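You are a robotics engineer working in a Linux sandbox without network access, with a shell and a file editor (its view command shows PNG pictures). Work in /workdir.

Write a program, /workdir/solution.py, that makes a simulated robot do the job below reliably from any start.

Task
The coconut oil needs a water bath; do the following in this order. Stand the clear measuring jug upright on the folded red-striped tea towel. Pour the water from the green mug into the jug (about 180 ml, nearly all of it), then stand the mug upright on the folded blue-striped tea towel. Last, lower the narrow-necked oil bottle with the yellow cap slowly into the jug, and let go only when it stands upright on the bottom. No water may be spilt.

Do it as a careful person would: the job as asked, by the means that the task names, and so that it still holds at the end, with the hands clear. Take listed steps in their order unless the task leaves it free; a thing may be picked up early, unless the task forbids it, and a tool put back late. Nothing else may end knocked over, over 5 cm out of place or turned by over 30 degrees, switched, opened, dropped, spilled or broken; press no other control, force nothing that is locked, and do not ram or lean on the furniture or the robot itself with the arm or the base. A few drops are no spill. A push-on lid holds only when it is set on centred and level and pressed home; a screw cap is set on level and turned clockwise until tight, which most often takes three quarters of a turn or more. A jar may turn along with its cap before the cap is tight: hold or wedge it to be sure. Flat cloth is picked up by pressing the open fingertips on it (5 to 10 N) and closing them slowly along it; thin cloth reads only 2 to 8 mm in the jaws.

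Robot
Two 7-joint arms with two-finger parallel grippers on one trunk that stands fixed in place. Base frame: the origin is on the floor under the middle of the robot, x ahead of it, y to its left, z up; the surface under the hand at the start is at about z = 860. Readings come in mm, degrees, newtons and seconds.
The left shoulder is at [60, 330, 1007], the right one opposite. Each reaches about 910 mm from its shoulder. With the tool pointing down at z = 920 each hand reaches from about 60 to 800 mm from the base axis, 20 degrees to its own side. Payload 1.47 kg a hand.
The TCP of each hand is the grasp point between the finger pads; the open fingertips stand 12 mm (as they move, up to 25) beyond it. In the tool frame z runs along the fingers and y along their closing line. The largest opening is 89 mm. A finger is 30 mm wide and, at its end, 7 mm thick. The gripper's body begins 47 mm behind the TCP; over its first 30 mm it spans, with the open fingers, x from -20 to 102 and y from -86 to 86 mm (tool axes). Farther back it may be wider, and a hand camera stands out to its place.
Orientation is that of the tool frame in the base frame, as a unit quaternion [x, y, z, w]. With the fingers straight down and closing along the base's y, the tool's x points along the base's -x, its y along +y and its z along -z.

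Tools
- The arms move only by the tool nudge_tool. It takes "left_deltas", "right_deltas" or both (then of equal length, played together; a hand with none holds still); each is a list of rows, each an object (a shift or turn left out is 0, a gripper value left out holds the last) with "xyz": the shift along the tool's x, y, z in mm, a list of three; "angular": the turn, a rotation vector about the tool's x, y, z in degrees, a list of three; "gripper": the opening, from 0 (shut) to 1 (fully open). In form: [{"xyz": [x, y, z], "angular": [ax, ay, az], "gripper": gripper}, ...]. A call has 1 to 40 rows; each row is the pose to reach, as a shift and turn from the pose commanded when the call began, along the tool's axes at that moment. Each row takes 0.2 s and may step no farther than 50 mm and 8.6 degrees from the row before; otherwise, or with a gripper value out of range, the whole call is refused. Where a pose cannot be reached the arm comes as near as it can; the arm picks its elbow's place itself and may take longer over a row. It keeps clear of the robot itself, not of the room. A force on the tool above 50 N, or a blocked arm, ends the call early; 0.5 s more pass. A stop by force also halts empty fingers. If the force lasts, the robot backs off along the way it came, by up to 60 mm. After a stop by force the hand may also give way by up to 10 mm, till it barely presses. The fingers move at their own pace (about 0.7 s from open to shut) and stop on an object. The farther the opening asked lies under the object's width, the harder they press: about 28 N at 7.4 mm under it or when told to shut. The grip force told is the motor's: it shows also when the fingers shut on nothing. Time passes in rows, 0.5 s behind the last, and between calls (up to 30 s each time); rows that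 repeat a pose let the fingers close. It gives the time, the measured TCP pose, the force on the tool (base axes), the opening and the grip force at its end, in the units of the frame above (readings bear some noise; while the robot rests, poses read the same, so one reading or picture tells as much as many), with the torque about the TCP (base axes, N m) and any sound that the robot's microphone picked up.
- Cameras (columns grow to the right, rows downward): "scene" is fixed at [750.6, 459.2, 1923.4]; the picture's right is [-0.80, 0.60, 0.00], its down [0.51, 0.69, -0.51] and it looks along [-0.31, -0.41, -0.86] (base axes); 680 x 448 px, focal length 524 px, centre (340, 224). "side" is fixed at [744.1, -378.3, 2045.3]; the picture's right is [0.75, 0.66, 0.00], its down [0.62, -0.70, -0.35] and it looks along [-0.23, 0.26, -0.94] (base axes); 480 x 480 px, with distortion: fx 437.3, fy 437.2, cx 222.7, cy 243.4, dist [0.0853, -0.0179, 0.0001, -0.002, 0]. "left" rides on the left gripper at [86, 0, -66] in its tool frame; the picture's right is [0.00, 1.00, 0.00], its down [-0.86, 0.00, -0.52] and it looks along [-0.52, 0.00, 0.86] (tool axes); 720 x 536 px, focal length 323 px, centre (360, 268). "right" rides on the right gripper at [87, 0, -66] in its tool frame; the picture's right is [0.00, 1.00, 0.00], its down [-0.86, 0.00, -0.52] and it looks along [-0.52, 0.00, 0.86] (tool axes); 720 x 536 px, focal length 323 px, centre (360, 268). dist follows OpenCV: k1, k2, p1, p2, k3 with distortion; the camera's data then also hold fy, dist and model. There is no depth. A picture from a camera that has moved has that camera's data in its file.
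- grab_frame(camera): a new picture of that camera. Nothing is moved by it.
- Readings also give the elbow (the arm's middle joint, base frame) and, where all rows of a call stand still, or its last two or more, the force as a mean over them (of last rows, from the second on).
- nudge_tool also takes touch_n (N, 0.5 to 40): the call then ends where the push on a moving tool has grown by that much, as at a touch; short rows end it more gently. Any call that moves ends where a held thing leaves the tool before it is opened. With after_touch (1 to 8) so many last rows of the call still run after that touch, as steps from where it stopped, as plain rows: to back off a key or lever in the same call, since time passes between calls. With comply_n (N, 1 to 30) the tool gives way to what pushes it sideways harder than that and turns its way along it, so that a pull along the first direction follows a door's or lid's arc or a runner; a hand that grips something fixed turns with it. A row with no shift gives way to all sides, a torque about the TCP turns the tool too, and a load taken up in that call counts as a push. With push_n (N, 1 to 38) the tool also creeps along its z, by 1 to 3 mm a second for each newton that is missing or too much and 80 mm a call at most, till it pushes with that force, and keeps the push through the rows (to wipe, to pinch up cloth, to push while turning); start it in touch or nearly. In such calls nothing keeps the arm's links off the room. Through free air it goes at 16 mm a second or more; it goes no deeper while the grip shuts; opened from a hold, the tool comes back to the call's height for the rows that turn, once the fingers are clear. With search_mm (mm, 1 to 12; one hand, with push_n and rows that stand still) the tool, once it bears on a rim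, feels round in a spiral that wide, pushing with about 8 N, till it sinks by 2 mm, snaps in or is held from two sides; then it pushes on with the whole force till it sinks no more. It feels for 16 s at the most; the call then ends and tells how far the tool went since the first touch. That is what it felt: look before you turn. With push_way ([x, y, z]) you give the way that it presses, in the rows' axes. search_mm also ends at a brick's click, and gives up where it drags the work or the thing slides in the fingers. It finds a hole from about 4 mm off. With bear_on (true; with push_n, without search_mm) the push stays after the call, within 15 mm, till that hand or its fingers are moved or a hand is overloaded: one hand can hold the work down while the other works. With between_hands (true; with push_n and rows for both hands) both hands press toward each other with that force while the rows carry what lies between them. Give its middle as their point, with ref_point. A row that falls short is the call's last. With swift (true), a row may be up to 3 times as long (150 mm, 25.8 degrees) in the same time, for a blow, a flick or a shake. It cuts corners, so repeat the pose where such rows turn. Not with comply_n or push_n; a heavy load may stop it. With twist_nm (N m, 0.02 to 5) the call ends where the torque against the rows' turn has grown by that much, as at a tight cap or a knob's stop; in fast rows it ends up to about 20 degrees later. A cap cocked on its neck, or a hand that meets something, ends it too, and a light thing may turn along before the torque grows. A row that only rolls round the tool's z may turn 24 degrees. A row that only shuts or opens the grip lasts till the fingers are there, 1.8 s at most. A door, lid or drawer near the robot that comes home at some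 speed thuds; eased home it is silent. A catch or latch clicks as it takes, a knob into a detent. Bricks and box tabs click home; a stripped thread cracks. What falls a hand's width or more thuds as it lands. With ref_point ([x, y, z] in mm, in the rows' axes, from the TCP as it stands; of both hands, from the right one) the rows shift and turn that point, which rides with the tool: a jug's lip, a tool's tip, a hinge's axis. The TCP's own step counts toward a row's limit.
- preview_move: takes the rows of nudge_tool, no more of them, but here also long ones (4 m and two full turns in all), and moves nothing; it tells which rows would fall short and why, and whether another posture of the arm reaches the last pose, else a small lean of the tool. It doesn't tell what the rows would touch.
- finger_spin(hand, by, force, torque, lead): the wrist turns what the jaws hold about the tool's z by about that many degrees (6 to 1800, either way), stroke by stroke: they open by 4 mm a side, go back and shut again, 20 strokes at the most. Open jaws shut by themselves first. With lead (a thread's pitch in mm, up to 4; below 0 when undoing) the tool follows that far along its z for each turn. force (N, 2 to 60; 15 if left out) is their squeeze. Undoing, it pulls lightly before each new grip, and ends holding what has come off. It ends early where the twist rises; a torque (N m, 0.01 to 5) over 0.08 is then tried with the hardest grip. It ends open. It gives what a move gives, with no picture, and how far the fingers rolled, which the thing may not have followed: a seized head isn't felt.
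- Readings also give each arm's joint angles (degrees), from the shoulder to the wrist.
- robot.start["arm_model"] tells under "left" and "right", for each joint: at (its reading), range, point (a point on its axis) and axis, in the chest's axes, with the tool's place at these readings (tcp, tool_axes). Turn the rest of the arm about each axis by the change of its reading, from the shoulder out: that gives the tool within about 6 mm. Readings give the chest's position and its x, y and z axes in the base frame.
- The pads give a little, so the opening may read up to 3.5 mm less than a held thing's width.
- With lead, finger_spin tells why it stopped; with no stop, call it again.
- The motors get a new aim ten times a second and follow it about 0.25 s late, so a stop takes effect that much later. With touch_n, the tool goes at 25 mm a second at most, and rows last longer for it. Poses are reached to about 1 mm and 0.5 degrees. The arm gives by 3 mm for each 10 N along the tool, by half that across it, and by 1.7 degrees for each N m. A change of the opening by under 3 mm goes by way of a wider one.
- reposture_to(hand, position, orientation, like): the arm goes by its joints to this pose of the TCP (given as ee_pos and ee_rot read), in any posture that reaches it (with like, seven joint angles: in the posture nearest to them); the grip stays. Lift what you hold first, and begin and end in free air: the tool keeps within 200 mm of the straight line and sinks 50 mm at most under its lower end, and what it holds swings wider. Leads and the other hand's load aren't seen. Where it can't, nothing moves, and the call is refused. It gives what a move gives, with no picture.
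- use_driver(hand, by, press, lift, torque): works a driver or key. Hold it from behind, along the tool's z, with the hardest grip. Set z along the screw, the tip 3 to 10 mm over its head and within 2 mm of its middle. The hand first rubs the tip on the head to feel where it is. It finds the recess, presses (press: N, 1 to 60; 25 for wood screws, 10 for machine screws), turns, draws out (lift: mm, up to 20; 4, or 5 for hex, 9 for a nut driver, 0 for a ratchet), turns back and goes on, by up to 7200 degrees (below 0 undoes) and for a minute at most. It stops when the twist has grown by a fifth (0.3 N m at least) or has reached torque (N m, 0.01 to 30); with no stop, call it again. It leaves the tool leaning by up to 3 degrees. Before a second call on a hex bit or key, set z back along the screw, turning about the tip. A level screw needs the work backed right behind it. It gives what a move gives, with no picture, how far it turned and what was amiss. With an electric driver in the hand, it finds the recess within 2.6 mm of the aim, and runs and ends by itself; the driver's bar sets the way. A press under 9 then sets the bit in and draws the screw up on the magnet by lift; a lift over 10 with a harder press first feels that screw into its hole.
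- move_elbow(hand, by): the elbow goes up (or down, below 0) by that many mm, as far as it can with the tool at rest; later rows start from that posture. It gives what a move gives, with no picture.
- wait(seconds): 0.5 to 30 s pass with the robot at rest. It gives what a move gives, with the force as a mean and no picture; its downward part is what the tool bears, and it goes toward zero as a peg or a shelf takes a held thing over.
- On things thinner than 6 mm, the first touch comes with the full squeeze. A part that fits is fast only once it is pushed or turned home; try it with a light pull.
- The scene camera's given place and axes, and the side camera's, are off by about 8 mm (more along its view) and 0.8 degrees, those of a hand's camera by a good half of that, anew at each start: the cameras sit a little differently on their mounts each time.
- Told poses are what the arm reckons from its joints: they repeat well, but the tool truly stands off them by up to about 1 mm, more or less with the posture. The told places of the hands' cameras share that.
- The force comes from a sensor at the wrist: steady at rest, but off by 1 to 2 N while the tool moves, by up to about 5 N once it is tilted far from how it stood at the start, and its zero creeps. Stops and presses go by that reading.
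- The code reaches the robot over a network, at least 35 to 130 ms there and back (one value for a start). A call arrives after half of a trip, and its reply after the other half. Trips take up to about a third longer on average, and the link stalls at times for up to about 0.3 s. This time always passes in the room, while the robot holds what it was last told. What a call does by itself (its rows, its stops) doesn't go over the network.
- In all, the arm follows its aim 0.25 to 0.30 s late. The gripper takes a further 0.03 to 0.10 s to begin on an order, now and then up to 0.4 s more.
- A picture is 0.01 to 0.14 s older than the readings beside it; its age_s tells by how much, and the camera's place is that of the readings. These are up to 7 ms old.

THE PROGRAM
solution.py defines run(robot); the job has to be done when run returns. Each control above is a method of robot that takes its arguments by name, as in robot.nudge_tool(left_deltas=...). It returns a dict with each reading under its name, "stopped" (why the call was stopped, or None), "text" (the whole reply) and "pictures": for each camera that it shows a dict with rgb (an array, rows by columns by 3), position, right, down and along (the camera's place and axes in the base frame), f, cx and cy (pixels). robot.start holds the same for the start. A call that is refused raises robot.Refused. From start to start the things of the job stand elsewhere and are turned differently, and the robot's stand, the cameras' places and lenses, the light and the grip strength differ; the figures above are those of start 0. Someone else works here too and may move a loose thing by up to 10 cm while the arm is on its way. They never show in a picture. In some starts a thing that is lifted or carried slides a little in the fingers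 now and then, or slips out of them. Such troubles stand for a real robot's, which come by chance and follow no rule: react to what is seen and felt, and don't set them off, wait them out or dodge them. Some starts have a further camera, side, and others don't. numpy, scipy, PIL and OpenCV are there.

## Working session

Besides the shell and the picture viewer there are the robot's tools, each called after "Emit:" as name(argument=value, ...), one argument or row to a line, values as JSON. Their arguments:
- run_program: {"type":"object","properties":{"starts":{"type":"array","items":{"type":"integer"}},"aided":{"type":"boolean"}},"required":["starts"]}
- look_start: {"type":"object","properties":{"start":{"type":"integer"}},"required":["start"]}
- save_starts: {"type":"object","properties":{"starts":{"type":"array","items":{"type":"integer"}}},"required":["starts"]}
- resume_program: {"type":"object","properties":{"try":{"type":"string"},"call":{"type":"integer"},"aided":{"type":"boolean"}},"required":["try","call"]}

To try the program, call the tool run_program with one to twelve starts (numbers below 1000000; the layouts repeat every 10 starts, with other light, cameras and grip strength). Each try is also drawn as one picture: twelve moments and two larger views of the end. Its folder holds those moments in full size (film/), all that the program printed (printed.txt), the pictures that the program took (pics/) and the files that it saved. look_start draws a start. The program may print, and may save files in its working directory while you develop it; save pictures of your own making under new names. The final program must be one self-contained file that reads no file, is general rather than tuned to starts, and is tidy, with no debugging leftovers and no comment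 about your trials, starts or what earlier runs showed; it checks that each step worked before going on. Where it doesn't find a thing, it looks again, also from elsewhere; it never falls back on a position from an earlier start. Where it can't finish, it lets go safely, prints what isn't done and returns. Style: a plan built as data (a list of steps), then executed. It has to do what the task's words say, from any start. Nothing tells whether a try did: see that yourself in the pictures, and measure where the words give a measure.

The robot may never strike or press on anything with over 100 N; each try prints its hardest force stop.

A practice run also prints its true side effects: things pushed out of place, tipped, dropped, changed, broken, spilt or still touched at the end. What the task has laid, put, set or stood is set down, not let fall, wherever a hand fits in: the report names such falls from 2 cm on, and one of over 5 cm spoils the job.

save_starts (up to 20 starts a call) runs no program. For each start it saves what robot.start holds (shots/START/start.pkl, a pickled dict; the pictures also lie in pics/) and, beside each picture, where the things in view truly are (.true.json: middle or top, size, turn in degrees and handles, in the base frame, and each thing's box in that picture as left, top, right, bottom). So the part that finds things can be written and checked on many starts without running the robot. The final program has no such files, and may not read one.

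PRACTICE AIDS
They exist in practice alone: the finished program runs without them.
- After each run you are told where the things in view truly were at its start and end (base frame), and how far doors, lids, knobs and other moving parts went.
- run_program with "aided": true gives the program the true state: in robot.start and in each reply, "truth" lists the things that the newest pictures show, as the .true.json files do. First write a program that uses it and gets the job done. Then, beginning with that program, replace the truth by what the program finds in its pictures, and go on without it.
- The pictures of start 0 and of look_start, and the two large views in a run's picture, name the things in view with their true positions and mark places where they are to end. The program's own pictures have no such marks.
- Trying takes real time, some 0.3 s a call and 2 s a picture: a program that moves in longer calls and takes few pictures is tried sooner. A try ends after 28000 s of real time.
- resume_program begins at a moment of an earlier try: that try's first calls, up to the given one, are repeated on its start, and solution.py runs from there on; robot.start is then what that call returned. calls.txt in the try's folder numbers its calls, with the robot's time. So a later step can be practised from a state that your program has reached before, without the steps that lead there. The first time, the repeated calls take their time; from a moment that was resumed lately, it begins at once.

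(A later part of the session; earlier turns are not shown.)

```bash
cd /workdir; cat parts/70_steps.py
```

```text
# ---------------------------------------------------------------- the steps

def scan(job, hand, shift):
    """Calibrates the hand's camera on a round of pictures; gives some of them, and points on what they show."""
    rest, groups = hand.pose, []
    for group in SURVEY:
        groups.append([])
        for place, azimuth, pitch in group:
            hand.go(pose((place + shift) * (1, hand.outward, 1), pointing(hand.outward * azimuth, pitch, True)))
            groups[-1].append(job.view(hand))
    hand.go(rest)
    hand.mount, matches = calibrate(sum(groups, []))
    log('mount', hand.mount, matches)
    if matches < 150:
        raise Mishap(f"the {hand.side} camera could not be calibrated")
    return [group[0] for group in groups], [surface_points(*group) for group in groups if len(group) == 3]


def survey(job):
    """Calibrates both hand cameras, finds the things and maps the clutter round them."""
    for hand in job.hands:
        goal = pose((400.0, hand.outward * 380, 1290.0), pointing(0.0, 60.0, True))
        hand.travel(goal, hand.chain.postures(goal[None])[0][0])
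    job.surveys += 1
    scans = [scan(job, hand, SURVEY_SHIFTS[(job.surveys - 1) % len(SURVEY_SHIFTS)]) for hand in job.hands]
    overview, points = (sum(part, []) for part in zip(*scans))
    for colour in ("red", "blue"):
        job.towels[colour], score = find_towel(overview, colour, WORK_AREA)
        log('towel', colour, job.towels[colour], score)
        if score < 0.4:
            raise Mishap(f"the {colour} towel was not found")
    for shape in (JUG, MUG, BOTTLE):
        frame, score = job.spot(shape, overview, WORK_AREA, COUNTER)
        if score < 0.47:
            raise Mishap(f"the {shape.name} was not found")
        job.things[shape] = Thing(shape, frame)
        job.things[shape].seen_at(frame, overview)
    job.nearest = min(frame[0, 3] for frame in [*job.towels.values(), *(thing.frame for thing in job.things.values())])
    job.clutter = Clutter(np.vstack(points)).without(job.things.values())
    log('points', job.clutter.points)


def has_surveyed(job):
    return job.clutter is not None


def search(job):
    """Looks from elsewhere for whatever has not been seen since it was let go or missed."""
    for thing in job.things.values():
        if not (thing.seen or thing.holder):
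            views = job.look_round(thing.frame)
            job.glance_at_towels(views, 0.42)
            try:
                job.locate(thing, views, reach=250.0)
            except Mishap:
                for held in job.held():
                    job.put_aside(held, held.holder)
                raise


def knows_places(job):
    return all(thing.seen or thing.holder for thing in job.things.values())


def stand_on_towel(job, shape, colour):
    thing = job.things[shape]

    def routes_for(start, _):
        return standing_routes(start, [job.towels[colour][:3, 3]], [0.0], 30.0)

    if thing.holder and (job.check_grip(thing) or job.plan_carry(thing, routes_for) is None):
        job.put_aside(thing, *job.hands)
    if not thing.holder:
        job.pick(thing, job.towels[colour], routes_for)
    job.glance(job.views())
    route = job.plan_carry(thing, routes_for)
    if route is None:
        raise Mishap(f"there is no way to the {colour} towel")
    job.convey(thing, route[0])
    job.check_grip(thing)
    if job.locate_towel(colour, job.views()):
        raise Mishap(f"the {colour} towel has been moved")
    job.set_down(thing, pose(job.towels[colour][:3, 3], route[1][0][:3, :3]))
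    job.locate(thing, job.views())


def stands_on_towel(job, shape, colour):
    thing = job.things[shape]
    return not thing.holder and gap(thing.frame, job.towels[colour])[0] < 30


def bring_over(job, thing, vessel, routes_for):
    """Takes the thing to above the vessel, and gives the route that it came by."""
    if not thing.holder:
        job.pick(thing, vessel.frame, routes_for)
    views = job.views()
    job.glance(views)
    if job.locate(vessel, views) < 20:
        route = job.plan_carry(thing, routes_for)
        if route is None:
            job.put_aside(thing, *job.hands)
            raise Mishap(f"there is no way for the {thing.shape.name} to the {vessel.shape.name}")
        job.convey(thing, route[0][:-1])
        if job.check_grip(thing):
            job.put_aside(thing, thing.holder)
            raise Mishap(f"the {thing.shape.name} slid in the fingers")
        job.convey(thing, route[0][-2:])
        if job.locate(vessel, job.views()) < 20:
            return route
    raise Mishap(f"the {vessel.shape.name} has been moved")


def pour(job, source, vessel):
    """Tips the mug about its lip, and weighs it before and after."""
    mug, jug = job.things[source], job.things[vessel]
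    way, _, choice = bring_over(job, mug, jug, lambda start, in_hand: pouring_routes(start, in_hand, jug.frame))
    hand = mug.holder

    def tipped(*tilts, higher=0.0):
        return shifted(pouring_frames(jug.frame, *choice, tilts), UP * higher)

    if job.check_grip(mug):
        job.put_aside(mug, hand)
        raise Mishap("the mug slid in the fingers")
    job.carry(mug, *tipped(0.0), pace=GENTLE)
    weighing, full = hand.pose, hand.force(2.0)
    job.carry(mug, *tipped(*DRY_TILTS))
    job.check_grip(mug)
    if job.locate(jug, [job.view(job.other(hand))]) > 20:
        raise Mishap("the jug has been moved")
    job.carry(mug, *tipped(DRY_TILTS[-1]), pace=GENTLE)
    job.carry(mug, *tipped(*WET_TILTS), pace=POURING, swift=True)
    hand.force()
    job.check_grip(mug)
    further = np.vstack([tipped(tilt, higher=higher) for tilt, higher in product((106, 103, 100), (8, 20, 32))])
    for _ in range(3):   # its weight may have swung it back between the pads
        if lean(mug.now) < 99.0 and (usable := job.can_hold_at(mug, further)).any():
            job.carry(mug, further[usable.argmax()], pace=POURING, swift=True)
            job.check_grip(mug)
    hand.force(2.0)
    job.steepest = max(job.steepest, mug.seen * lean(mug.now))
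    job.carry(mug, *tipped(*(DRY_TILTS + WET_TILTS)[-2:0:-1], higher=15.0), shifted(weighing, 25 * UP) @ mug.in_hand)
    job.pours.append((hand.force(2.0) - full)[2] / 0.00981)
    log('poured', job.pours, job.steepest)
    job.check_grip(mug)
    job.carry(mug, *shifted(way[:2:-1], 10 * UP), way[2])


def has_poured(job, *_):
    """The mug was seen tipped well past level; it lost the water's weight, or was tipped a second time."""
    return job.steepest > 96.0 and (sum(job.pours) > 0.7 * WATER_ML or len(job.pours) > 1)


def lower_into(job, shape, vessel):
    bottle, jug = job.things[shape], job.things[vessel]

    def routes_for(start, _):
        return standing_routes(start, [jug.frame[:3, 3] + UP * JUG_FLOOR], [0.0], JUG.height + 30, range(-90, 91, 30))

    _, ending, _ = bring_over(job, bottle, jug, routes_for)
    job.check_grip(bottle)
    job.set_down(bottle, pose(jug.frame[:3, 3] + UP * JUG_FLOOR, ending[0][:3, :3]))
    job.locate(bottle, job.views())


def stands_in(job, shape, vessel):
    bottle, jug = job.things[shape], job.things[vessel]
    return not bottle.holder and gap(bottle.frame, jug.frame)[0] < 25


def look_over(job):
    """Takes the hands clear and looks whether everything still stands where it was put."""
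    frames = np.array([thing.frame for thing in job.things.values()])
    for hand in job.free_hands():
        job.watch(hand, frames[(hand.outward * frames[:, 1, 3]).argmax()])
    views = job.views()
    for thing in job.things.values():
        job.locate(thing, views)
    job.looked_over = True


def has_looked_over(job):
    return job.looked_over


@dataclass(frozen=True)
class Step:
    words: str
    do: callable
    holds: callable
    on: tuple = ()


PLAN = [
    Step("find the things", survey, has_surveyed),
    Step("look for what is missing", search, knows_places),
    Step("stand the jug on the red towel", stand_on_towel, stands_on_towel, (JUG, "red")),
    Step("pour the mug's water into the jug", pour, has_poured, (MUG, JUG)),
    Step("stand the mug on the blue towel", stand_on_towel, stands_on_towel, (MUG, "blue")),
    Step("lower the bottle into the jug", lower_into, stands_in, (BOTTLE, JUG)),
    Step("take the hands clear and look it all over", look_over, has_looked_over),
]


def run(robot):
    """Works on the first step of the plan that does not hold, until all of them do."""
    job, tries = Job(robot), Counter()
    while step := next((step for step in PLAN if not step.holds(job, *step.on)), None):
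        tries[step] += 1
        if tries[step] > 8:
            job.let_go()
            print("Not done: " + "; ".join(left.words for left in PLAN[PLAN.index(step):]))
            return
        try:
            log('STEP', step.words)
            step.do(job, *step.on)
        except (Mishap, robot.Refused) as trouble:
            print(f"{step.words}: {trouble}")
            job.recover()
    print("All is done.")
```

```bash
cd /workdir; cat parts/40_hand.py parts/50_plan.py
```

```text
# ---------------------------------------------------------------- moving a hand

class Hand:
    """One arm with its gripper and camera. Both hands share the newest readings."""

    def __init__(self, robot, side, readings):
        self.robot, self.side, self.readings = robot, side, readings
        self.chain = Chain(robot.start, side)
        self.outward = np.sign(self.chain.shoulder[1])
        self.mount = np.zeros(6)

    def read(self, name):
        return np.array(self.readings[f"{self.side}_{name}"], float)

    @property
    def pose(self):
        return pose(self.read("ee_pos"), Rotation.from_quat(self.read("ee_rot")).as_matrix())

    @property
    def joints(self):
        return np.radians(self.read("joint angles"))

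    @property
    def width(self):
        return float(self.read("width"))

    def send(self, control, **arguments):
        """Calls a control of the robot and tells why it stopped early, if it did."""
        reply = control(**arguments)
        self.readings.update(reply)
        return reply["stopped"]

    def play(self, poses, **options):
        back = np.linalg.inv(self.pose)
        rows = [{"xyz": (back @ each)[:3, 3].tolist(),
                 "angular": Rotation.from_matrix((back @ each)[:3, :3]).as_rotvec(degrees=True).tolist()}
                for each in poses]
        return self.send(self.robot.nudge_tool, **{f"{self.side}_deltas": rows}, **options)

    def move(self, *waypoints, pace=FREE, **options):
        """Goes through the poses, starting and ending gently; pace is in mm and degrees a second."""
        path = [self.pose, *waypoints]
        lengths = [max(np.divide(gap(a, b), pace)) + 1e-6 for a, b in zip(path, path[1:])]
        marks = np.concatenate([[0.0], np.cumsum(lengths)])
        calls = int(np.ceil(marks[-1] / (32 * ROW_TIME)))
        rows = int(np.ceil(marks[-1] / calls / ROW_TIME))
        speeds = np.concatenate([[0.33, 0.67], np.ones(max(rows - 2, 0)), [0.67, 0.33, 0.0]])
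        for call in range(calls):
            times = marks[-1] * (call + np.cumsum(speeds) / speeds.sum()) / calls
            legs = np.clip(np.searchsorted(marks, times) - 1, 0, len(lengths) - 1)
            stopped = self.play([between(path[i], path[i + 1], (t - marks[i]) / lengths[i])
                                 for i, t in zip(legs, times)], **options)
            if stopped:
                return stopped
        return None

    def open_to(self, width):
        return self.send(self.robot.nudge_tool, **{f"{self.side}_deltas": [{"gripper": min(width / FULL_WIDTH, 1.0)}]})

    def force(self, seconds=0.6):
        self.send(self.robot.wait, seconds=seconds)
        return self.read("mean force")

    def go(self, *waypoints, pace=FREE):
        """A move through free air, which has to arrive."""
        if any(max(gap(self.pose, each)) > 1.0 for each in waypoints):
            stopped = self.move(*waypoints, pace=pace)
            if stopped or max(gap(self.pose, waypoints[-1])) > 10.0:
                raise Mishap(f"the {self.side} hand did not arrive: {stopped or 'out of reach'}")

    def reaches(self, goals, margin):
        """Which of the poses near by the arm can take, with so many degrees left to its joints' stops."""
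        q, miss = self.chain.solve(np.tile(self.joints, (len(goals), 1)), goals, 20)
        return (miss < 1.0) & (self.chain.margin(q) > margin)

    def rise(self, height, pace=FREE):
        """Goes up to that height, if it is lower, and draws in toward the shoulder where its reach ends."""
        if self.pose[2, 3] < height - 10:
            inward = unit((self.chain.shoulder - self.pose[:3, 3]) * (1, 1, 0))
            goals = shifted(at_height(self.pose, height), inward * np.arange(0.0, 150.0, 25.0)[:, None])
            self.move(goals[self.reaches(goals, 12.0).argmax()], pace=pace)

    def reposture(self, goal, joints):
        """Goes to a pose near by, in that posture if the arm will."""
        try:
            self.send(self.robot.reposture_to, hand=self.side, position=goal[:3, 3].tolist(),
                      orientation=Rotation.from_matrix(goal[:3, :3]).as_quat().tolist(),
                      like=np.degrees(joints).tolist())
            self.force()
        except self.robot.Refused:
            log('REFUSED', goal, np.degrees(joints))
            self.go(goal)

    def travel(self, goal, joints):
        """Goes to the pose by the straight way through the joints' space, and ends in that posture.

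        Rows lead only the tool; wherever the elbow would stray from that way, the arm is set right by its joints.
        """
        postures = np.array(self.chain.swing(self.joints, joints))
        q, ahead = self.joints[None], []
        for tool, posture in zip([*self.chain.forward(postures[:-1])[0], goal], postures):
            q, _ = self.chain.solve(q, tool[None], 3)
            if np.degrees(np.abs(q - posture).max()) > 35.0 or self.chain.margin(q)[0] < 6.0:
                self.go(*ahead)
                self.reposture(tool, posture)
                q, ahead = self.joints[None], []
            else:
                ahead.append(tool)
        self.go(*ahead)
        if np.degrees(np.abs(self.joints - joints).max()) > 8.0:
            self.reposture(goal, joints)


# ---------------------------------------------------------------- planning

class Clutter:
    """Whatever else stands on the counter, as the distance to it from any point."""
    CELL = 10.0
    CORNER = np.array([100.0, -1000.0, COUNTER])
    CELLS = (100, 200, 75)

    def __init__(self, points):
        self.points = points
        cells = np.round((points - self.CORNER) / self.CELL).astype(int)
        cells = cells[((cells >= (0, 0, 4)) & (cells < self.CELLS)).all(1)]
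        hits = np.zeros(self.CELLS, int)
        np.add.at(hits, tuple(cells.T), 1)
        solid = np.flip(np.logical_or.accumulate(np.flip(hits >= 4, 2), 2), 2)
        patches, _ = ndimage.label(solid[..., 0], np.ones((3, 3)))
        solid &= (np.bincount(patches.ravel())[patches] >= 15)[..., None]
        self.field = (self.CELL * ndimage.distance_transform_edt(~solid)).astype(np.float32)

    def without(self, things):
        apart = [post_distance(self.points, [post]) > 18 for thing in things for post in posts_of(thing)]
        return Clutter(self.points[np.all(apart, axis=0)])

    def distance(self, points):
        cells = np.moveaxis((points - self.CORNER) / self.CELL, -1, 0)
        return ndimage.map_coordinates(self.field, cells, order=1, mode="nearest")


def posts_of(thing):
    """Upright cylinders (x, y, radius, bottom, top) round a thing and its handle."""
    shape, frame = thing.shape, thing.now
    posts = [(*frame[:2, 3], shape.radius, frame[2, 3], frame[2, 3] + shape.height)]
    if shape.handle:
        line = placed(frame, shape.handle_line)
        posts.append((*line[:, :2].mean(0), 22.0, frame[2, 3], line[:, 2].max() + 6))
    return posts


def post_distance(points, posts):
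    x, y, radius, bottom, top = np.array(posts).T
    beside = np.hypot(points[..., :1] - x, points[..., 1:2] - y) - radius
    beyond = np.maximum(bottom - points[..., 2:], points[..., 2:] - top)
    return (np.hypot(beside.clip(0), beyond.clip(0)) + np.maximum(beside, beyond).clip(None, 0)).min(-1)


class Rehearsal:
    """Plays an arm's moves in thought, many at once, and prices them; what cannot be done costs infinity."""

    def __init__(self, chain, width, clutter, posts):
        self.chain, self.hand, self.clutter, self.posts = chain, hand_balls(width), clutter, posts

    def room(self, balls):
        points = balls[..., :3]
        return np.minimum(self.clutter.distance(points), post_distance(points, self.posts)) - balls[..., 3]

    def price(self, q, load=None):
        """Prices of the joints' stops and of the room left round the links, the hand and the load."""
        tool, points, _ = self.chain.forward(q)
        parts = [(self.chain.margin(q), 6.0, 35.0)]
        for balls, least, ample in ((link_balls(points), 15.0, 90.0), (moved_balls(tool, self.hand), 4.0, 45.0)):
            over_counter = np.where(balls[..., 0] > 200, balls[..., 2] - balls[..., 3] - COUNTER, np.inf)
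            parts.append((np.minimum(self.room(balls), over_counter).min(1), least, ample))
        parts.append((self.room(moved_balls(tool, load)).min(1) if load is not None else np.full(len(q), np.inf),
                      -8.0, 45.0))
        return np.column_stack([np.where(left < least, np.inf, 6 * ((ample - left).clip(0) / (ample - least)) ** 2)
                                for left, least, ample in parts])

    def swing(self, q, goals):
        """The price of going from one posture to each of the goals by the joints."""
        return np.max([self.price(each) for each in self.chain.swing(q, goals)], axis=0).sum(1)

    def follow(self, q, cost, stops, loads=None):
        """Follows the stops (routes by stops of tool poses); gives the last postures and the grown costs."""
        q, cost, worst = q.copy(), cost.copy(), np.zeros((len(q), 4))
        start = self.chain.forward(q)[0]
        for end in np.swapaxes(stops, 0, 1):
            live = np.isfinite(cost + worst.sum(1))
            if not live.any():
                break
            distance, angle = gap(start[live], end[live])
            steps = int(np.ceil(max(distance.max() / 40, angle.max() / 12, 1e-3)))
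            for share in np.linspace(0.0, 1.0, steps + 1)[1:]:
                after, miss = self.chain.solve(q[live], between(start[live], end[live], share), 3)
                swung = np.degrees(np.abs(after - q[live]).max(1))
                strain = swung / np.maximum(distance / 4 + angle, 10.0) * steps
                price = self.price(after, None if loads is None else loads[live])
                price[:, 0] += np.where((miss > 1.0) | (strain > 4.0), np.inf, (strain - 1.8).clip(0) ** 2)
                cost[live] += 0.004 * swung + 0.03 * price.sum(1)
                q[live], worst[live] = after, np.maximum(worst[live], price)
            start = end
        return q, cost + worst.sum(1)


def grasps_for(shape):
    """Tool poses in the thing's own frame, and how much less each is liked than the best."""
    if shape is JUG:
        # A pinch along the flared wall, away from the handle and the spout.
        flare = np.degrees(np.arctan((shape.rim[0] - shape.foot[0]) / shape.height))
        return [(pose(56.0 * heading(at) + 122.0 * UP,
                      turn(heading(at + 90.0), flare) @ pointing(at + way, pitch, True)), (90.0 - pitch) / 10)
                for at, way, pitch in product((-135, -112, -90, -67, -45, 45, 67, 90, 112, 135), (-90, 90), (90, 70))]
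    if shape is MUG:
        # As deep as the gripper's body lets the rim come, with the handle clear of both fingers,
        # and in directions where the pads lie flat on the wall.
        depth = {pitch: min((41 - shape.radius * np.cos(np.radians(pitch))) / np.sin(np.radians(pitch)), 36.0)
                 for pitch in (55.0, 65.0, 75.0, 90.0)}
        return [(pose(UP * (shape.height - depth[pitch]), pointing(azimuth, pitch)), abs(np.sin(np.radians(azimuth))))
                for azimuth, pitch in product((-30, 0, 30, 150, 180, 210), depth)]
    # The fingertips end at the cap's lower edge, above the bottle's shoulder.
    lowest = {pitch: fingertip(shape.jaws) * np.sin(np.radians(pitch)) + 15 * np.cos(np.radians(pitch))
              for pitch in (35.0, 50.0, 65.0, 90.0)}
    return [(pose(UP * (shape.foot[1] - 5 + lowest[pitch]), pointing(azimuth, pitch, True)), (90.0 - pitch) / 60)
            for azimuth, pitch in product(range(0, 360, 15), lowest)]


@dataclass
class Routes:
    """Ways to carry a thing: its frames on the way and at the end, each routes by stops."""
    way: np.ndarray
    ending: np.ndarray
    cost: np.ndarray
    choice: list


def routes_to(start, endings, costs, choices, rise):
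    """Low routes from the start to above the first frame of each ending, coming in rise mm over that."""
    parts = []
    for lift, detour in ((0, 0), (0, -45), (0, 45), (0, -100), (0, 100), (30, 0), (140, 0)):
        goals = endings[:, 0]
        low = max(start[2, 3], CARRY_LEVEL + lift)
        over = at_height(goals, np.maximum(goals[:, 2, 3] + rise, low))
        span = (start[:3, 3] - goals[:, :3, 3]) * (1, 1, 0)
        aside = detour * np.cross(UP, unit(span))
        beside = shifted(over, unit(span + 2 * aside) * np.linalg.norm(span, axis=1, keepdims=True).clip(0, 160))
        first = np.broadcast_to(upright(at_height(start, low)), goals.shape)
        last = at_height(beside, low)
        middle = shifted(between(first, last, 0.5), aside)
        parts.append((np.stack([first, middle, last, beside, over], 1), costs + lift / 25 + abs(detour) / 100))
    ways, prices = zip(*parts)
    return Routes(np.concatenate(ways), np.concatenate([endings] * len(parts)), np.concatenate(prices),
                  choices * len(parts))


def standing_routes(start, spots, costs, rise, turns=range(-135, 181, 45)):
    """Routes that end with the thing upright on one of the spots, turned any way, and the hand rising from it."""
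    choices = list(product(range(len(spots)), turns))
    endings = np.array([pose([spots[spot], spots[spot] + 160 * UP], turn(UP, bearing(start[:3, 0]) + by))
                        for spot, by in choices])
    return routes_to(start, endings, np.array([costs[spot] + abs(by) / 180 for spot, by in choices]), choices, rise)


def pouring_frames(jug, lip, way, clearance, tilts):
    """Frames of the mug as it tips over its lip (a direction in its own frame) into the jug, toward way."""
    edge = pose(-MUG.rim[0] * heading(lip) - UP * MUG.height)
    frames = []
    for tilt in tilts:
        slope = np.radians(np.clip(tilt, 1e-3, 90.0))
        above = np.interp(tilt, (70, 105), (POUR_CLEARANCE, clearance)) \
            + min(MUG.height * np.cos(slope), POUR_INSIDE / np.tan(slope))
        place = jug[:3, 3] + UP * (JUG.height + above) - heading(way) * (JUG.rim[0] - POUR_INSIDE)
        frames.append(pose(place, turn(heading(way + 90.0), tilt) @ turn(UP, way - lip)) @ edge)
    return np.array(frames)


def pouring_routes(start, in_hand, jug):
    """Routes that end by tipping the mug over a lip that is clear of its handle and the fingers.

    The lip lies well to one side of the hand: tipped straight ahead, the mug would swing between the pads.
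    """
    away = bearing(np.cross(in_hand[1, :3], UP))
    lips = [away + side for side in (-POUR_SIDE, POUR_SIDE) if abs(wrapped(away + side)) > 70]
    choices = list(product(lips, range(0, 360, 20), (38.0, 52.0)))
    if not choices or lean(in_hand) > 160.0:   # a steeper finger would lie in the stream
        return None
    endings = np.array([pouring_frames(jug, *choice, DRY_TILTS + WET_TILTS) for choice in choices])
    return routes_to(start, endings, np.array([clearance / 3 for *_, clearance in choices]), choices, 4.0)


def price_routes(rehearsal, shape, options):
    """Prices each (posture, cost so far, in_hand, routes); gives the best price, option and route."""
    index = [(number, route) for number, option in enumerate(options) for route in range(len(option[3].cost))]
    q, cost, in_hand = (np.array([options[number][part] for number, _ in index]) for part in range(3))
    way, ending, extra = (np.concatenate([getattr(option[3], part) for option in options])
                          for part in ("way", "ending", "cost"))
    to_tool = np.linalg.inv(in_hand)[:, None]
    q, cost = rehearsal.follow(q, cost + extra, way @ to_tool, moved_balls(in_hand, shape.balls))
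    _, cost = rehearsal.follow(q, cost, ending @ to_tool)
    return cost.min(), *index[cost.argmin()]
```

```bash
cd /workdir; cat parts/30_find.py; cat dev/hooks.py; cat dev/slips.py; cat exp/sum.sh; ls runs | tail -30
```

```text
# ---------------------------------------------------------------- finding things

def soft(contrast):
    return contrast / np.sqrt(1.0 + contrast ** 2)


def outline_match(view, shape, frames, probe):
    """Summed contrast across the shape's outline, probe mm to each side, and how much of it is in view."""
    (foot_radius, foot_z), (rim_radius, rim_z) = shape.foot, shape.rim
    eyes = np.einsum("nji,nj->ni", frames[:, :3, :3], view.origin - frames[:, :3, 3])
    flare = (rim_radius - foot_radius) / (rim_z - foot_z)
    half = np.arccos(np.clip((foot_radius + flare * (eyes[:, 2] - foot_z)) / np.hypot(*eyes[:, :2].T), 0, 1))[:, None]
    spread = np.concatenate([np.linspace(-0.8, 0.8, 6), np.repeat([-1.0, 1.0], 5), np.zeros(24)])
    around = np.concatenate([np.zeros(16), np.linspace(-np.pi, np.pi, 24, endpoint=False)])
    rise = np.concatenate([np.zeros(6), np.tile(np.linspace(0.15, 0.85, 5), 2), np.ones(24)])
    angle = np.arctan2(eyes[:, 1], eyes[:, 0])[:, None] + half * spread + around
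    radial = np.stack([np.cos(angle), np.sin(angle), np.zeros_like(angle)], -1)
    points = radial * (foot_radius + rise * (rim_radius - foot_radius))[:, None] \
        + UP * (foot_z + rise * (rim_z - foot_z))[:, None]
    near_rim = (rise == 1) & (np.abs(around) < half)
    far_rim = (rise == 1) & ~near_rim
    outward = probe * unit(radial + 0.6 * UP * (1.0 * far_rim - (near_rim | (rise == 0)))[..., None])
    inner, outer = (view.project(placed(frames, points + sign * outward)) for sign in (-1, 1))
    blur = 0.45 * probe * view.focal[0] / np.median(np.linalg.norm(eyes - UP * rim_z, axis=1))
    wall, top = (sample(ink, inner) - sample(ink, outer)
                 for ink in (view.ink(shape.wall_ink, blur), view.ink(shape.top_ink, blur)))
    contrast = np.where(far_rim, top, np.where(near_rim, np.abs(wall), wall))
    weight = sample(view.clear, inner) * sample(view.clear, outer) * np.where(rise == 1, 1.0, np.minimum(half, 1.0))
    weight = weight * ~(far_rim & (eyes[:, 2:] < rim_z))
    if shape.wall_ink == shape.top_ink:
        weight = weight * np.where(near_rim, 0.2, 1.0)
    return (np.maximum(soft(contrast), -0.2) * weight).mean(1), weight.mean(1)


def outline_score(views, shape, frames, probe):
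    """Mean contrast across the outline, from about 0 to 1; near views count more."""
    weights = np.array([1 / np.linalg.norm(view.origin - frames[:, :3, 3].mean(0)) for view in views])
    matches = [outline_match(view, shape, frames, probe) for view in views]
    contrast, seen = np.tensordot(weights / weights.max(), matches, 1)
    return contrast / (np.maximum(seen, 0.35) + 0.03 * len(views))


def refine(views, shape, frame):
    """Slides the frame on its level to the best match; gives that and its score."""
    moves = box((0, -1, 1), (0, -1, 1), [0])
    for probe in (5.0, 3.0, 2.0, 1.5):
        for size in (0.5, 0.2):
            steps = pose(moves * probe * size)
            for _ in range(8):
                scores = outline_score(views, shape, frame @ steps, probe)
                frame = frame @ steps[scores.argmax()]
                if scores.argmax() == 0:
                    break
    return frame, float(outline_score(views, shape, frame[None], 3.0)[0])


def handle_evidence(views, shape, frame):
    """For each of the HEADINGS: how plainly a handle shows there, and how much of it would be in view."""
    line = placed(pose(frame[:3, 3], turn(UP, HEADINGS)), shape.handle_line)
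    body = placed(frame, np.vstack([circle(*shape.foot, 24), circle(*shape.rim, 24)]))
    evidence = np.zeros((2, len(HEADINGS)))
    for view in views:
        flank = (shape.handle_width / 2 + 4) * unit(np.cross(np.gradient(line, axis=1), line - view.origin))
        ink = view.ink(shape.wall_ink, 2.5 * view.focal[0] / np.linalg.norm(view.origin - line[0, 0]))
        middle, left, right = (sample(ink, view.project(line + side * flank)) for side in (0, -1, 1))
        shown = sample(view.behind([body]).clear, view.project(line))
        evidence += (shown * np.maximum(soft(middle - np.maximum(left, right)), -0.1)).mean(1), shown.mean(1)
    return evidence


def handle_belief(frame, strength):
    """Evidence that stands for a handle at the frame's x."""
    off = wrapped(HEADINGS - bearing(frame[:3, 0]))
    return strength * np.array([0.6 * np.exp(-(off / 15) ** 2), np.ones_like(off)])


def handle_heading(evidence):
    scores = ndimage.uniform_filter1d(evidence[0] / (evidence[1] + 0.4), 5, mode="wrap")
    log('scores', scores.max(), scores[np.abs(wrapped(HEADINGS - HEADINGS[scores.argmax()])) > 30].max())
    return HEADINGS[scores.argmax()]


def grid(area, step):
    return np.stack(np.meshgrid(*(np.arange(low, high, step) for low, high in area), indexing="ij"), -1)


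def area_around(frame, reach):
    return tuple((middle - reach, middle + reach) for middle in frame[:2, 3])


def find_standing(views, shape, area, level):
    """The best match for the shape standing upright in the area at that level, and its score."""
    spots = grid(area, 6.0 if shape.rim[0] < 30 else 8.0).reshape(-1, 2)
    frames = pose(np.column_stack([spots, np.full(len(spots), level)]))
    scores, found, batches = np.empty(len(frames)), [], 1 + len(frames) // 2500
    for batch in range(batches):
        scores[batch::batches] = outline_score(views, shape, frames[batch::batches], 7.0)
    for _ in range(4):
        best = scores.argmax()
        found.append(refine(views, shape, frames[best]))
        scores[np.linalg.norm(spots - spots[best], axis=1) < 30] = -1
    return max(found, key=lambda each: each[1])


def find_slid(view, shape, frame):
    """The frame of a held shape that may have slid down, as seen from the side, and the score of that match."""
    slides = np.arange(-2.0, 46.0)
    frames = shifted(frame, -UP * slides[:, None])
    scores = sum(outline_score([view], shape, frames, probe) for probe in (1.5, 3.0)) / 2
    best = (scores - 0.002 * np.abs(slides)).argmax()
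    return frames[best], float(scores[best])


def silhouette(view, shape, frame):
    """Where the shape's own colour would show, at half the picture's size."""
    mask = np.zeros(view.size[::-1] // 2, np.uint8)
    eye = placed(np.linalg.inv(frame), view.origin[None])[0]
    parts = [(np.vstack([circle(*shape.foot, 24), circle(*shape.rim, 24)]), 1)]
    if eye[2] > shape.height and shape.top_ink != shape.wall_ink:
        parts.append((circle(*shape.rim, 24), 0))
    if shape.handle:
        handle = (shape.handle_line[:, None] + box((1, 2), (-6.5, 6.5), (-4, 4))).reshape(-1, 3)
        parts.insert(len(parts) * (eye[0] > shape.radius), (handle, 1))
    for points, value in parts:
        corners = np.round(8 * view.project(placed(frame, points)) - 4).astype(np.int32)
        cv2.fillConvexPoly(mask, cv2.convexHull(corners), value, shift=4)
    return mask


def find_held(view, shape, frame, tool):
    """The frame of a shape that may have slid and swung between the pads, as the holding hand's camera sees it.

    Also gives how well its silhouette and its colour overlap, from 0 to 1.
    """
    ink = cv2.resize(view.ink(shape.wall_ink, 1.0).clip(0, 1), tuple(view.size // 2), interpolation=cv2.INTER_AREA)
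    _, patches = cv2.connectedComponents((ink > 0.3).astype(np.uint8))
    ink *= np.isin(patches, patches[cv2.dilate(silhouette(view, shape, frame), np.ones((61, 61), np.uint8)) > 0])
    total, axis = ink.sum(), tool[:3, 1]
    swings = float(bool(shape.handle))

    def moved(slide, aside, swing):
        rise = 0.25 * abs(swing * swings) - abs(slide)   # it swings about the fingertips rather than the TCP
        pivot = tool[:3, 3] + rise * frame[:3, 2] + aside * np.cross(axis, frame[:3, 2])
        return pose(pivot, turn(axis, swing * swings)) @ shifted(frame, -tool[:3, 3])

    def miss(motion):
        mask = silhouette(view, shape, moved(*motion))
        shared = ink[mask > 0].sum()
        return np.abs(motion) @ (0.0004, 0.001, 0.0003) - shared / (total + mask.sum() - shared)

    guesses = box(range(0, 37, 6), (-12, 0, 12), range(-96, 97, 8)) if swings else box(range(0, 31, 5), [0], [0])
    starts = sorted(guesses, key=miss)[:3]
    best = min((minimize(miss, start, method="Nelder-Mead", tol=0.1,
                         options={"initial_simplex": start + 4 * np.eye(4, 3)}) for start in starts),
               key=lambda fit: fit.fun)
    return moved(*best.x), -best.fun


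def find_towel(views, colour, area):
    """The middle of the striped square, and its score."""
    cell = 3.0
    spots = grid([(low - 110, high + 110) for low, high in area], cell)
    points = np.dstack([spots, np.full(spots.shape[:2], COUNTER + 5.0)])   # its side and its reflection show too
    evidence, seen = np.zeros((2, *spots.shape[:2]), np.float32)
    for view in views:
        pixels = view.project(points)
        shown = sample(view.clear, pixels)
        cloth = cv2.morphologyEx(sample(view.ink(colour, 0.7), pixels) * shown, cv2.MORPH_CLOSE, np.ones((9, 9)))
        evidence += (2 * cloth - 1) * shown
        seen += shown
    evidence /= seen + 0.1
    offsets = grid([(-129.0, 130.0)] * 2, cell)
    best = -np.inf, None
    for yaw in range(0, 90, 6):
        edge = np.abs(offsets @ turn(UP, yaw)[:2, :2]).max(-1) - TOWEL_SIDE / 2
        kernel = (edge < 0) - 1.0 * ((edge >= 0) & (edge < 15))
        match = cv2.filter2D(evidence, -1, kernel / np.abs(kernel).sum(), borderType=cv2.BORDER_CONSTANT)
        if match.max() > best[0]:
            best = float(match.max()), pose(points.reshape(-1, 3)[match.argmax()], turn(UP, yaw))
    return at_height(best[1], COUNTER + TOWEL_THICKNESS), best[0]


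# ---------------------------------------------------------------- DEV ONLY
import pickle as _pk, time as _time, traceback as _tb
_print, _LOG = print, open('log.txt', 'w')
def _w(*a): _print(*a, file=_LOG, flush=True)
def print(*a): _print(*a); _w('>>>', *a)
np.set_printoptions(precision=1, suppress=True, linewidth=170)
_D = dict(views=[], truth={}, t=0.0, calls=0, job=None, t0=_time.time())
def _truth(T):
    o = {}
    for x in T or []:
        n = x['name']
        if n == 'folded tea towel': n = 'red' if x['centre'][1] < 150 else 'blue'
        n = {'measuring jug': 'jug', 'oil bottle': 'bottle', 'jug': None}.get(n, n)
        if n in ('jug', 'mug', 'bottle', 'red', 'blue'):
            off = {'jug': 15, 'mug': 19}.get(n, 0)
            o[n] = (np.r_[x['centre'][:2], x['foot_top_z'][0]] - off * heading(x['yaw']), x['yaw'], x['tilt'], np.array(x['centre']))
    return o
def _f(a):
    if isinstance(a, Thing):
        c = placed(a.now, np.array([[{'jug': 15, 'mug': 19}.get(a.shape.name, 0), 0, {'jug': 72.5, 'mug': 47.5, 'bottle': 100.5}[a.shape.name]]]))[0]
        t = _D['truth'].get(a.shape.name)
        tilt = np.degrees(np.arccos(np.clip(a.now[2, 2], -1, 1)))
        return f"{a.shape.name} foot {a.now[:3, 3].round()} tilt {tilt:.0f}" + (f" | true-est {t[3] - c} tilt {t[2]}" if t else '')
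    if isinstance(a, np.ndarray) and a.shape == (4, 4):
        if a[2, 2] > 0.99: return f"{a[:3, 3]} yaw {bearing(a[:3, 0]):.0f}"
        return f"{a[:3, 3]} az {bearing(np.cross(a[:3,1],UP)):.0f} pitch {np.degrees(np.arcsin(np.clip(-a[2, 2], -1, 1))):.0f}"
    return f"{a:.2f}" if isinstance(a, float) else str(a)
def log(tag, *a):
    if tag == 'points': _D['points'] = a[0].astype('f4'); return
    if tag == 'snap':
        if _D['truth']: a[0].views()
        return
    extra = ''
    if tag in ('spot', 'handle', 'towel') and a[0] in _D['truth']:
        t = _D['truth'][a[0]]; extra = f"ERR {a[1][:3, 3] - t[0]}" + (f" yaw {wrapped(bearing(a[1][:3, 0]) - t[1]):.0f}" if tag == 'handle' else '') + (f" TILT {t[2]}" if t[2] else '')
    _w(f"[{_D['t']:.0f}s #{_D['calls']} v{len(_D['views'])}]", tag, *map(_f, a), extra)
class _Spy:
    def __init__(s, r): s.r = r; s.start = r.start; s.Refused = r.Refused
    def __getattr__(s, n):
        def f(**k):
            out = getattr(s.r, n)(**k); _D['calls'] += 1
            if out.get('truth'):
                new = _truth(out['truth'])
                for name, t in new.items():
                    old = _D['truth'].get(name); held = any(x.holder and x.shape.name == name for x in _D['job'].things.values())
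                    if old is not None and not held and np.linalg.norm(old[0] - t[0]) > 4: _w(f"   TRUTH #{_D['calls']} {name} {old[0]} -> {t[0]} yaw {old[1]} -> {t[1]} tilt {t[2]}")
                _D['truth'].update(new)
            _D['t'] = out.get('time_s', _D['t'])
            for key in out:
                if not key.startswith(('left_', 'right_', 'chest', 'time_s', 'text', 'stopped', 'pictures', 'truth', 'taken', 'left joints', 'right joints')): _w(f"   NOTE #{_D['calls']}", key, out[key])
            if out['stopped']: _w(f"   STOP #{_D['calls']}", out['stopped'].replace("the force on the tool changed by as much as was asked; the commanded pose now lies on the row's line, as far along as the tool got", 'touch'))
            return out
        return f
_view, _init, _run = Job.view, Job.__init__, run
def _v(job, hand):
    v = _view(job, hand)
    _D['views'].append(dict(picture={**v.picture, 'rgb': None}, call=_D['calls'], side=hand.side, boxes=list(v.boxes), balls=v.balls, T=hand.pose, width=hand.width, truth=dict(_D['truth']), t=_D['t'],
        things={s.name: (x.now, x.holder.side if x.holder else None) for s, x in job.things.items()}, towels=dict(job.towels), gripped={s.name: x.gripped for s, x in job.things.items()}))
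    return v
def _i(job, robot): _init(job, robot); _D['job'] = job
Job.view, Job.__init__ = _v, _i
def run(robot):
    _D["truth"].update(_truth(robot.start.get("truth")))
    try: _run(_Spy(robot))
    except Exception: print(_tb.format_exc())
    _pk.dump(dict(views=_D['views'], points=_D.get('points'), mount={h.side: h.mount for h in _D['job'].hands}, start={k: v for k, v in robot.start.items() if k != 'pictures'}), open('dev.pkl', 'wb'))
    print('real', round(_time.time() - _D['t0']), 'cpu', round(_time.process_time()), 'MB', __import__('resource').getrusage(0).ru_maxrss // 1024)

# ---- injected slips (dev only)
_LAYOUTS = {(388, -476): [('mug', 'blue', 8)], (408, -505): [('mug', 'blue', 22)], (439, -470): [('mug', 'blue', -5)],
            (399, -518): [('mug', None, 50), ('mug', 'blue', -45)], (533, -583): [('jug', None, 40), ('bottle', None, 40)],
            (505, -500): [('jug', 'red', 15)], (361, -503): [('mug', None, 50), ('mug', 'blue', 32)]}
_play = Hand.play
def _slip(hand, poses, **options):
    job = _D['job']
    if 'slips' not in _D:
        c = _D['truth']['mug'][3][:2]; _D['slips'] = next((list(v) for k, v in _LAYOUTS.items() if np.linalg.norm(c - k) < 5), []); print('VARIANT', _D['slips'])
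    thing = next((t for t in job.held() if t.holder is hand), None)
    if _D['slips'] and thing and thing.shape.name == _D['slips'][0][0] and options.get('touch_n') in (1.8, 2.0, 2.5):
        _, colour, d = _D['slips'][0]
        for i, p in enumerate(poses):
            f = p @ thing.in_hand
            if (np.abs(placed(np.linalg.inv(job.towels[colour]), f[None, :3, 3])[0, :2]).max() - 76 < d + 3) if colour else (np.linalg.norm((f - thing.frame)[:2, 3]) > d):
                if s := _play(hand, poses[:i + 1], **options): return s
                print('INJECT slip', _D['slips'].pop(0), f[:3, 3]); hand.open_to(hand.width + 7); hand.open_to(0.0)
                return 'INJECTED'
    return _play(hand, poses, **options)
Hand.play = _slip
#!/bin/bash
# events of a batch
for d in /workdir/runs/$1_*; do echo "== $(basename $d)"; grep " grip \|TRUTH\|>>>\|poured\|NOTE\|REFUSED\|STOP\|Error\|File" $d/log.txt | grep -v "touch$" | sed 's/np.float64//g; s/ \+/ /g; s/foot //; s/true-est/te/' | python3 -c "
import sys,re
last=0
for l in sys.stdin:
    if ' grip ' in l:
        m=re.search(r'\(\(([\d.e-]+)\), \(([\d.e-]+)\)\)',l); d,a=float(m[1]),float(m[2])
        t=re.search(r'te \[(.*?)\]',l); te=[abs(float(x)) for x in t[1].split()] if t else [0]
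        if d-last>5.5 or max(te)>6: print(l[:m.start()],round(d,1),round(a,1))
        last=d
    elif 'All is done' not in l: print(l[:135].rstrip())
"; done
021_start25
021_start27
021_start28
021_start35
021_start36
021_start38
021_start39
021_start83
022_start39
023_start28
023_start30
023_start31
023_start32
023_start34
023_start35
023_start36
023_start37
023_start39
023_start83
024_start34
025_start28
025_start30
025_start31
025_start32
025_start34
025_start35
025_start36
025_start37
025_start39
025_start83
```

```bash
cd /workdir; grep -n "INJECT" -B6 -A40 runs/025_start36/log.txt | cut -c1-230 | head -90
```

```text
137-[324s #185 v54] spot bottle [731.5 -98.3 860. ] yaw 0 0.69 ERR [ 1.5 -1.3  0. ]
138-[324s #185 v54] towel red [ 425. -173.  877.] yaw 18 0.24 ERR [-4. -1. 18.]
139-[324s #185 v54] towel blue [467. 349. 877.] yaw 66 0.09 ERR [-32. -17.  18.]
140-[324s #185 v54] carry 0.29 (0, 0) 907.05 
141-[330s #186 v54] carried False 77.30 mug foot [411. 126. 907.] tilt 0 | true-est [ 0.7 -0.3 -0.8] tilt 1 J [ 24.   7.   0. 106.  10.  91.  22.] 
142-[335s #187 v54] carried False 77.30 mug foot [445. 215. 906.] tilt 0 | true-est [ 0.3 -0.3 -0.8] tilt 1 J [ 17.   8.  -4. 105.   6.  92.  12.] 
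143:>>> INJECT slip ('mug', 'blue', 8) [468.8 282.2 906.7]
144-[342s #191 v54] carried True 78.70 mug foot [469. 282. 908.] tilt 0 | true-est [ -3.7   4.2 -32.2] tilt 6 J [ 13.  10.  -8. 102.   3.  94.   4.] 
145-[342s #192 v55] grip mug foot [462. 282. 882.] tilt 4 | true-est [ 0.2  4.1 -5. ] tilt 6 0.83 (np.float64(25.993138666975625), np.float64(2.790422938695088)) 
146-   TRUTH #193 blue [500. 369. 859.] -> [501. 374. 859.] yaw -94.0 -> -93.0 tilt 0
147-   STOP #193 stopped in row 3 (left hand): touch
148-[345s #194 v55] carried True 78.70 mug foot [462. 284. 881.] tilt 4 | true-est [-0.2  3.7 -4.7] tilt 6 J [ 12.  10.  -8. 102.   3.  94.   4.] 
149-[345s #195 v56] grip mug foot [463. 284. 881.] tilt 3 | true-est [-0.4  3.7 -4.3] tilt 6 0.84 (np.float64(26.594622511592963), np.float64(2.028544861874107)) 
150-   STOP #196 stopped in row 4 (left hand): touch
151-[348s #197 v56] carried True 78.70 mug foot [468. 292. 884.] tilt 2 | true-est [ 0.3  3.8 -4.8] tilt 6 J [ 12.  10.  -8. 102.   3.  94.   3.] 
152-[348s #198 v57] grip mug foot [467. 292. 884.] tilt 2 | true-est [ 1.1  3.8 -4.8] tilt 6 0.84 (np.float64(26.431319559898775), np.float64(2.552233569402788)) 
153-[350s #199 v57] carried False 78.70 mug foot [467. 293. 883.] tilt 0 | true-est [ 0.9  3.5 -4.8] tilt 7 J [ 12.   7.  -8. 105.   2.  91.   3.] 
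154-[353s #201 v57] carried False 78.70 mug foot [468. 292. 885.] tilt 0 | true-est [ 0.7  3.6 -4.7] tilt 7 J [ 12.   7.  -8. 105.   2.  90.   3.] 
155-   STOP #203 stopped in row 4 (left hand): touch
156-[357s #204 v57] carried True 78.70 mug foot [468. 292. 884.] tilt 0 | true-est [ 0.6  3.5 -4.1] tilt 7 J [ 12.   7.  -8. 105.   2.  90.   3.] 
157-[360s #206 v57] carried False 78.70 mug foot [468. 292. 883.] tilt 0 | true-est [ 0.5  3.5 -4.9] tilt 7 J [ 12.   7.  -8. 105.   2.  90.   3.] 
158-[361s #208 v58] grip mug foot [468. 292. 884.] tilt 0 | true-est [ 0.2  3.5 -5. ] tilt 7 0.84 (np.float64(26.206295151337148), np.float64(2.739984530543102)) 
159-[361s #208 v58] down 6.53 True 
160-   TRUTH #210 mug [470.  294.3 869. ] -> [501.8 223.4 829. ] yaw -1.0 -> 17.0 tilt 89
161->>> stand the mug on the blue towel: the mug slid down in the fingers
162-[371s #213 v58] STEP look for what is missing 
163-[393s #228 v62] towel red [ 428. -164.  877.] yaw 24 0.42 ERR [-1.  8. 18.]
164-[393s #228 v62] towel blue [500. 379. 877.] yaw 84 0.67 ERR [-2.  4. 18.]
165-[393s #228 v62] spot mug [505.3 228.8 860. ] yaw 0 0.21 ERR [ 3.5  5.4 31. ] TILT 89
166-[393s #228 v62] spot mug [498.5 247.  860. ] yaw 0 0.20 ERR [-3.3 23.5 31. ] TILT 89
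167->>> look for what is missing: the mug is not seen standing
168-[393s #228 v62] STEP look for what is missing 
169-[406s #238 v66] towel red [ 428. -164.  877.] yaw 24 0.40 ERR [-1.  8. 18.]
170-[406s #238 v66] towel blue [500. 379. 877.] yaw 84 0.64 ERR [-2.  4. 18.]
171-[406s #238 v66] spot mug [503.1 233.8 860. ] yaw 0 0.26 ERR [ 1.3 10.3 31. ] TILT 89
172-[406s #238 v66] spot mug [503.1 233.6 860. ] yaw 0 0.26 ERR [ 1.2 10.1 31. ] TILT 89
173->>> look for what is missing: the mug is not seen standing
174-[406s #238 v66] STEP look for what is missing 
175-[440s #261 v70] towel red [ 428. -164.  877.] yaw 24 0.41 ERR [-1.  8. 18.]
176-[440s #261 v70] towel blue [500. 379. 877.] yaw 84 0.66 ERR [-2.  4. 18.]
177-[440s #261 v70] spot mug [503.9 229.4 860. ] yaw 0 0.20 ERR [ 2.1  6.  31. ] TILT 89
178-[440s #261 v70] spot mug [497.  247.9 860. ] yaw 0 0.20 ERR [-4.9 24.4 31. ] TILT 89
179->>> look for what is missing: the mug is not seen standing
180-[440s #261 v70] STEP look for what is missing 
181-[471s #282 v74] towel red [ 428. -164.  877.] yaw 24 0.41 ERR [-1.  8. 18.]
182-[471s #282 v74] towel blue [500. 379. 877.] yaw 84 0.67 ERR [-2.  4. 18.]
183-[471s #282 v74] spot mug [500.3 246.4 860. ] yaw 0 0.20 ERR [-1.6 23.  31. ] TILT 89
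```

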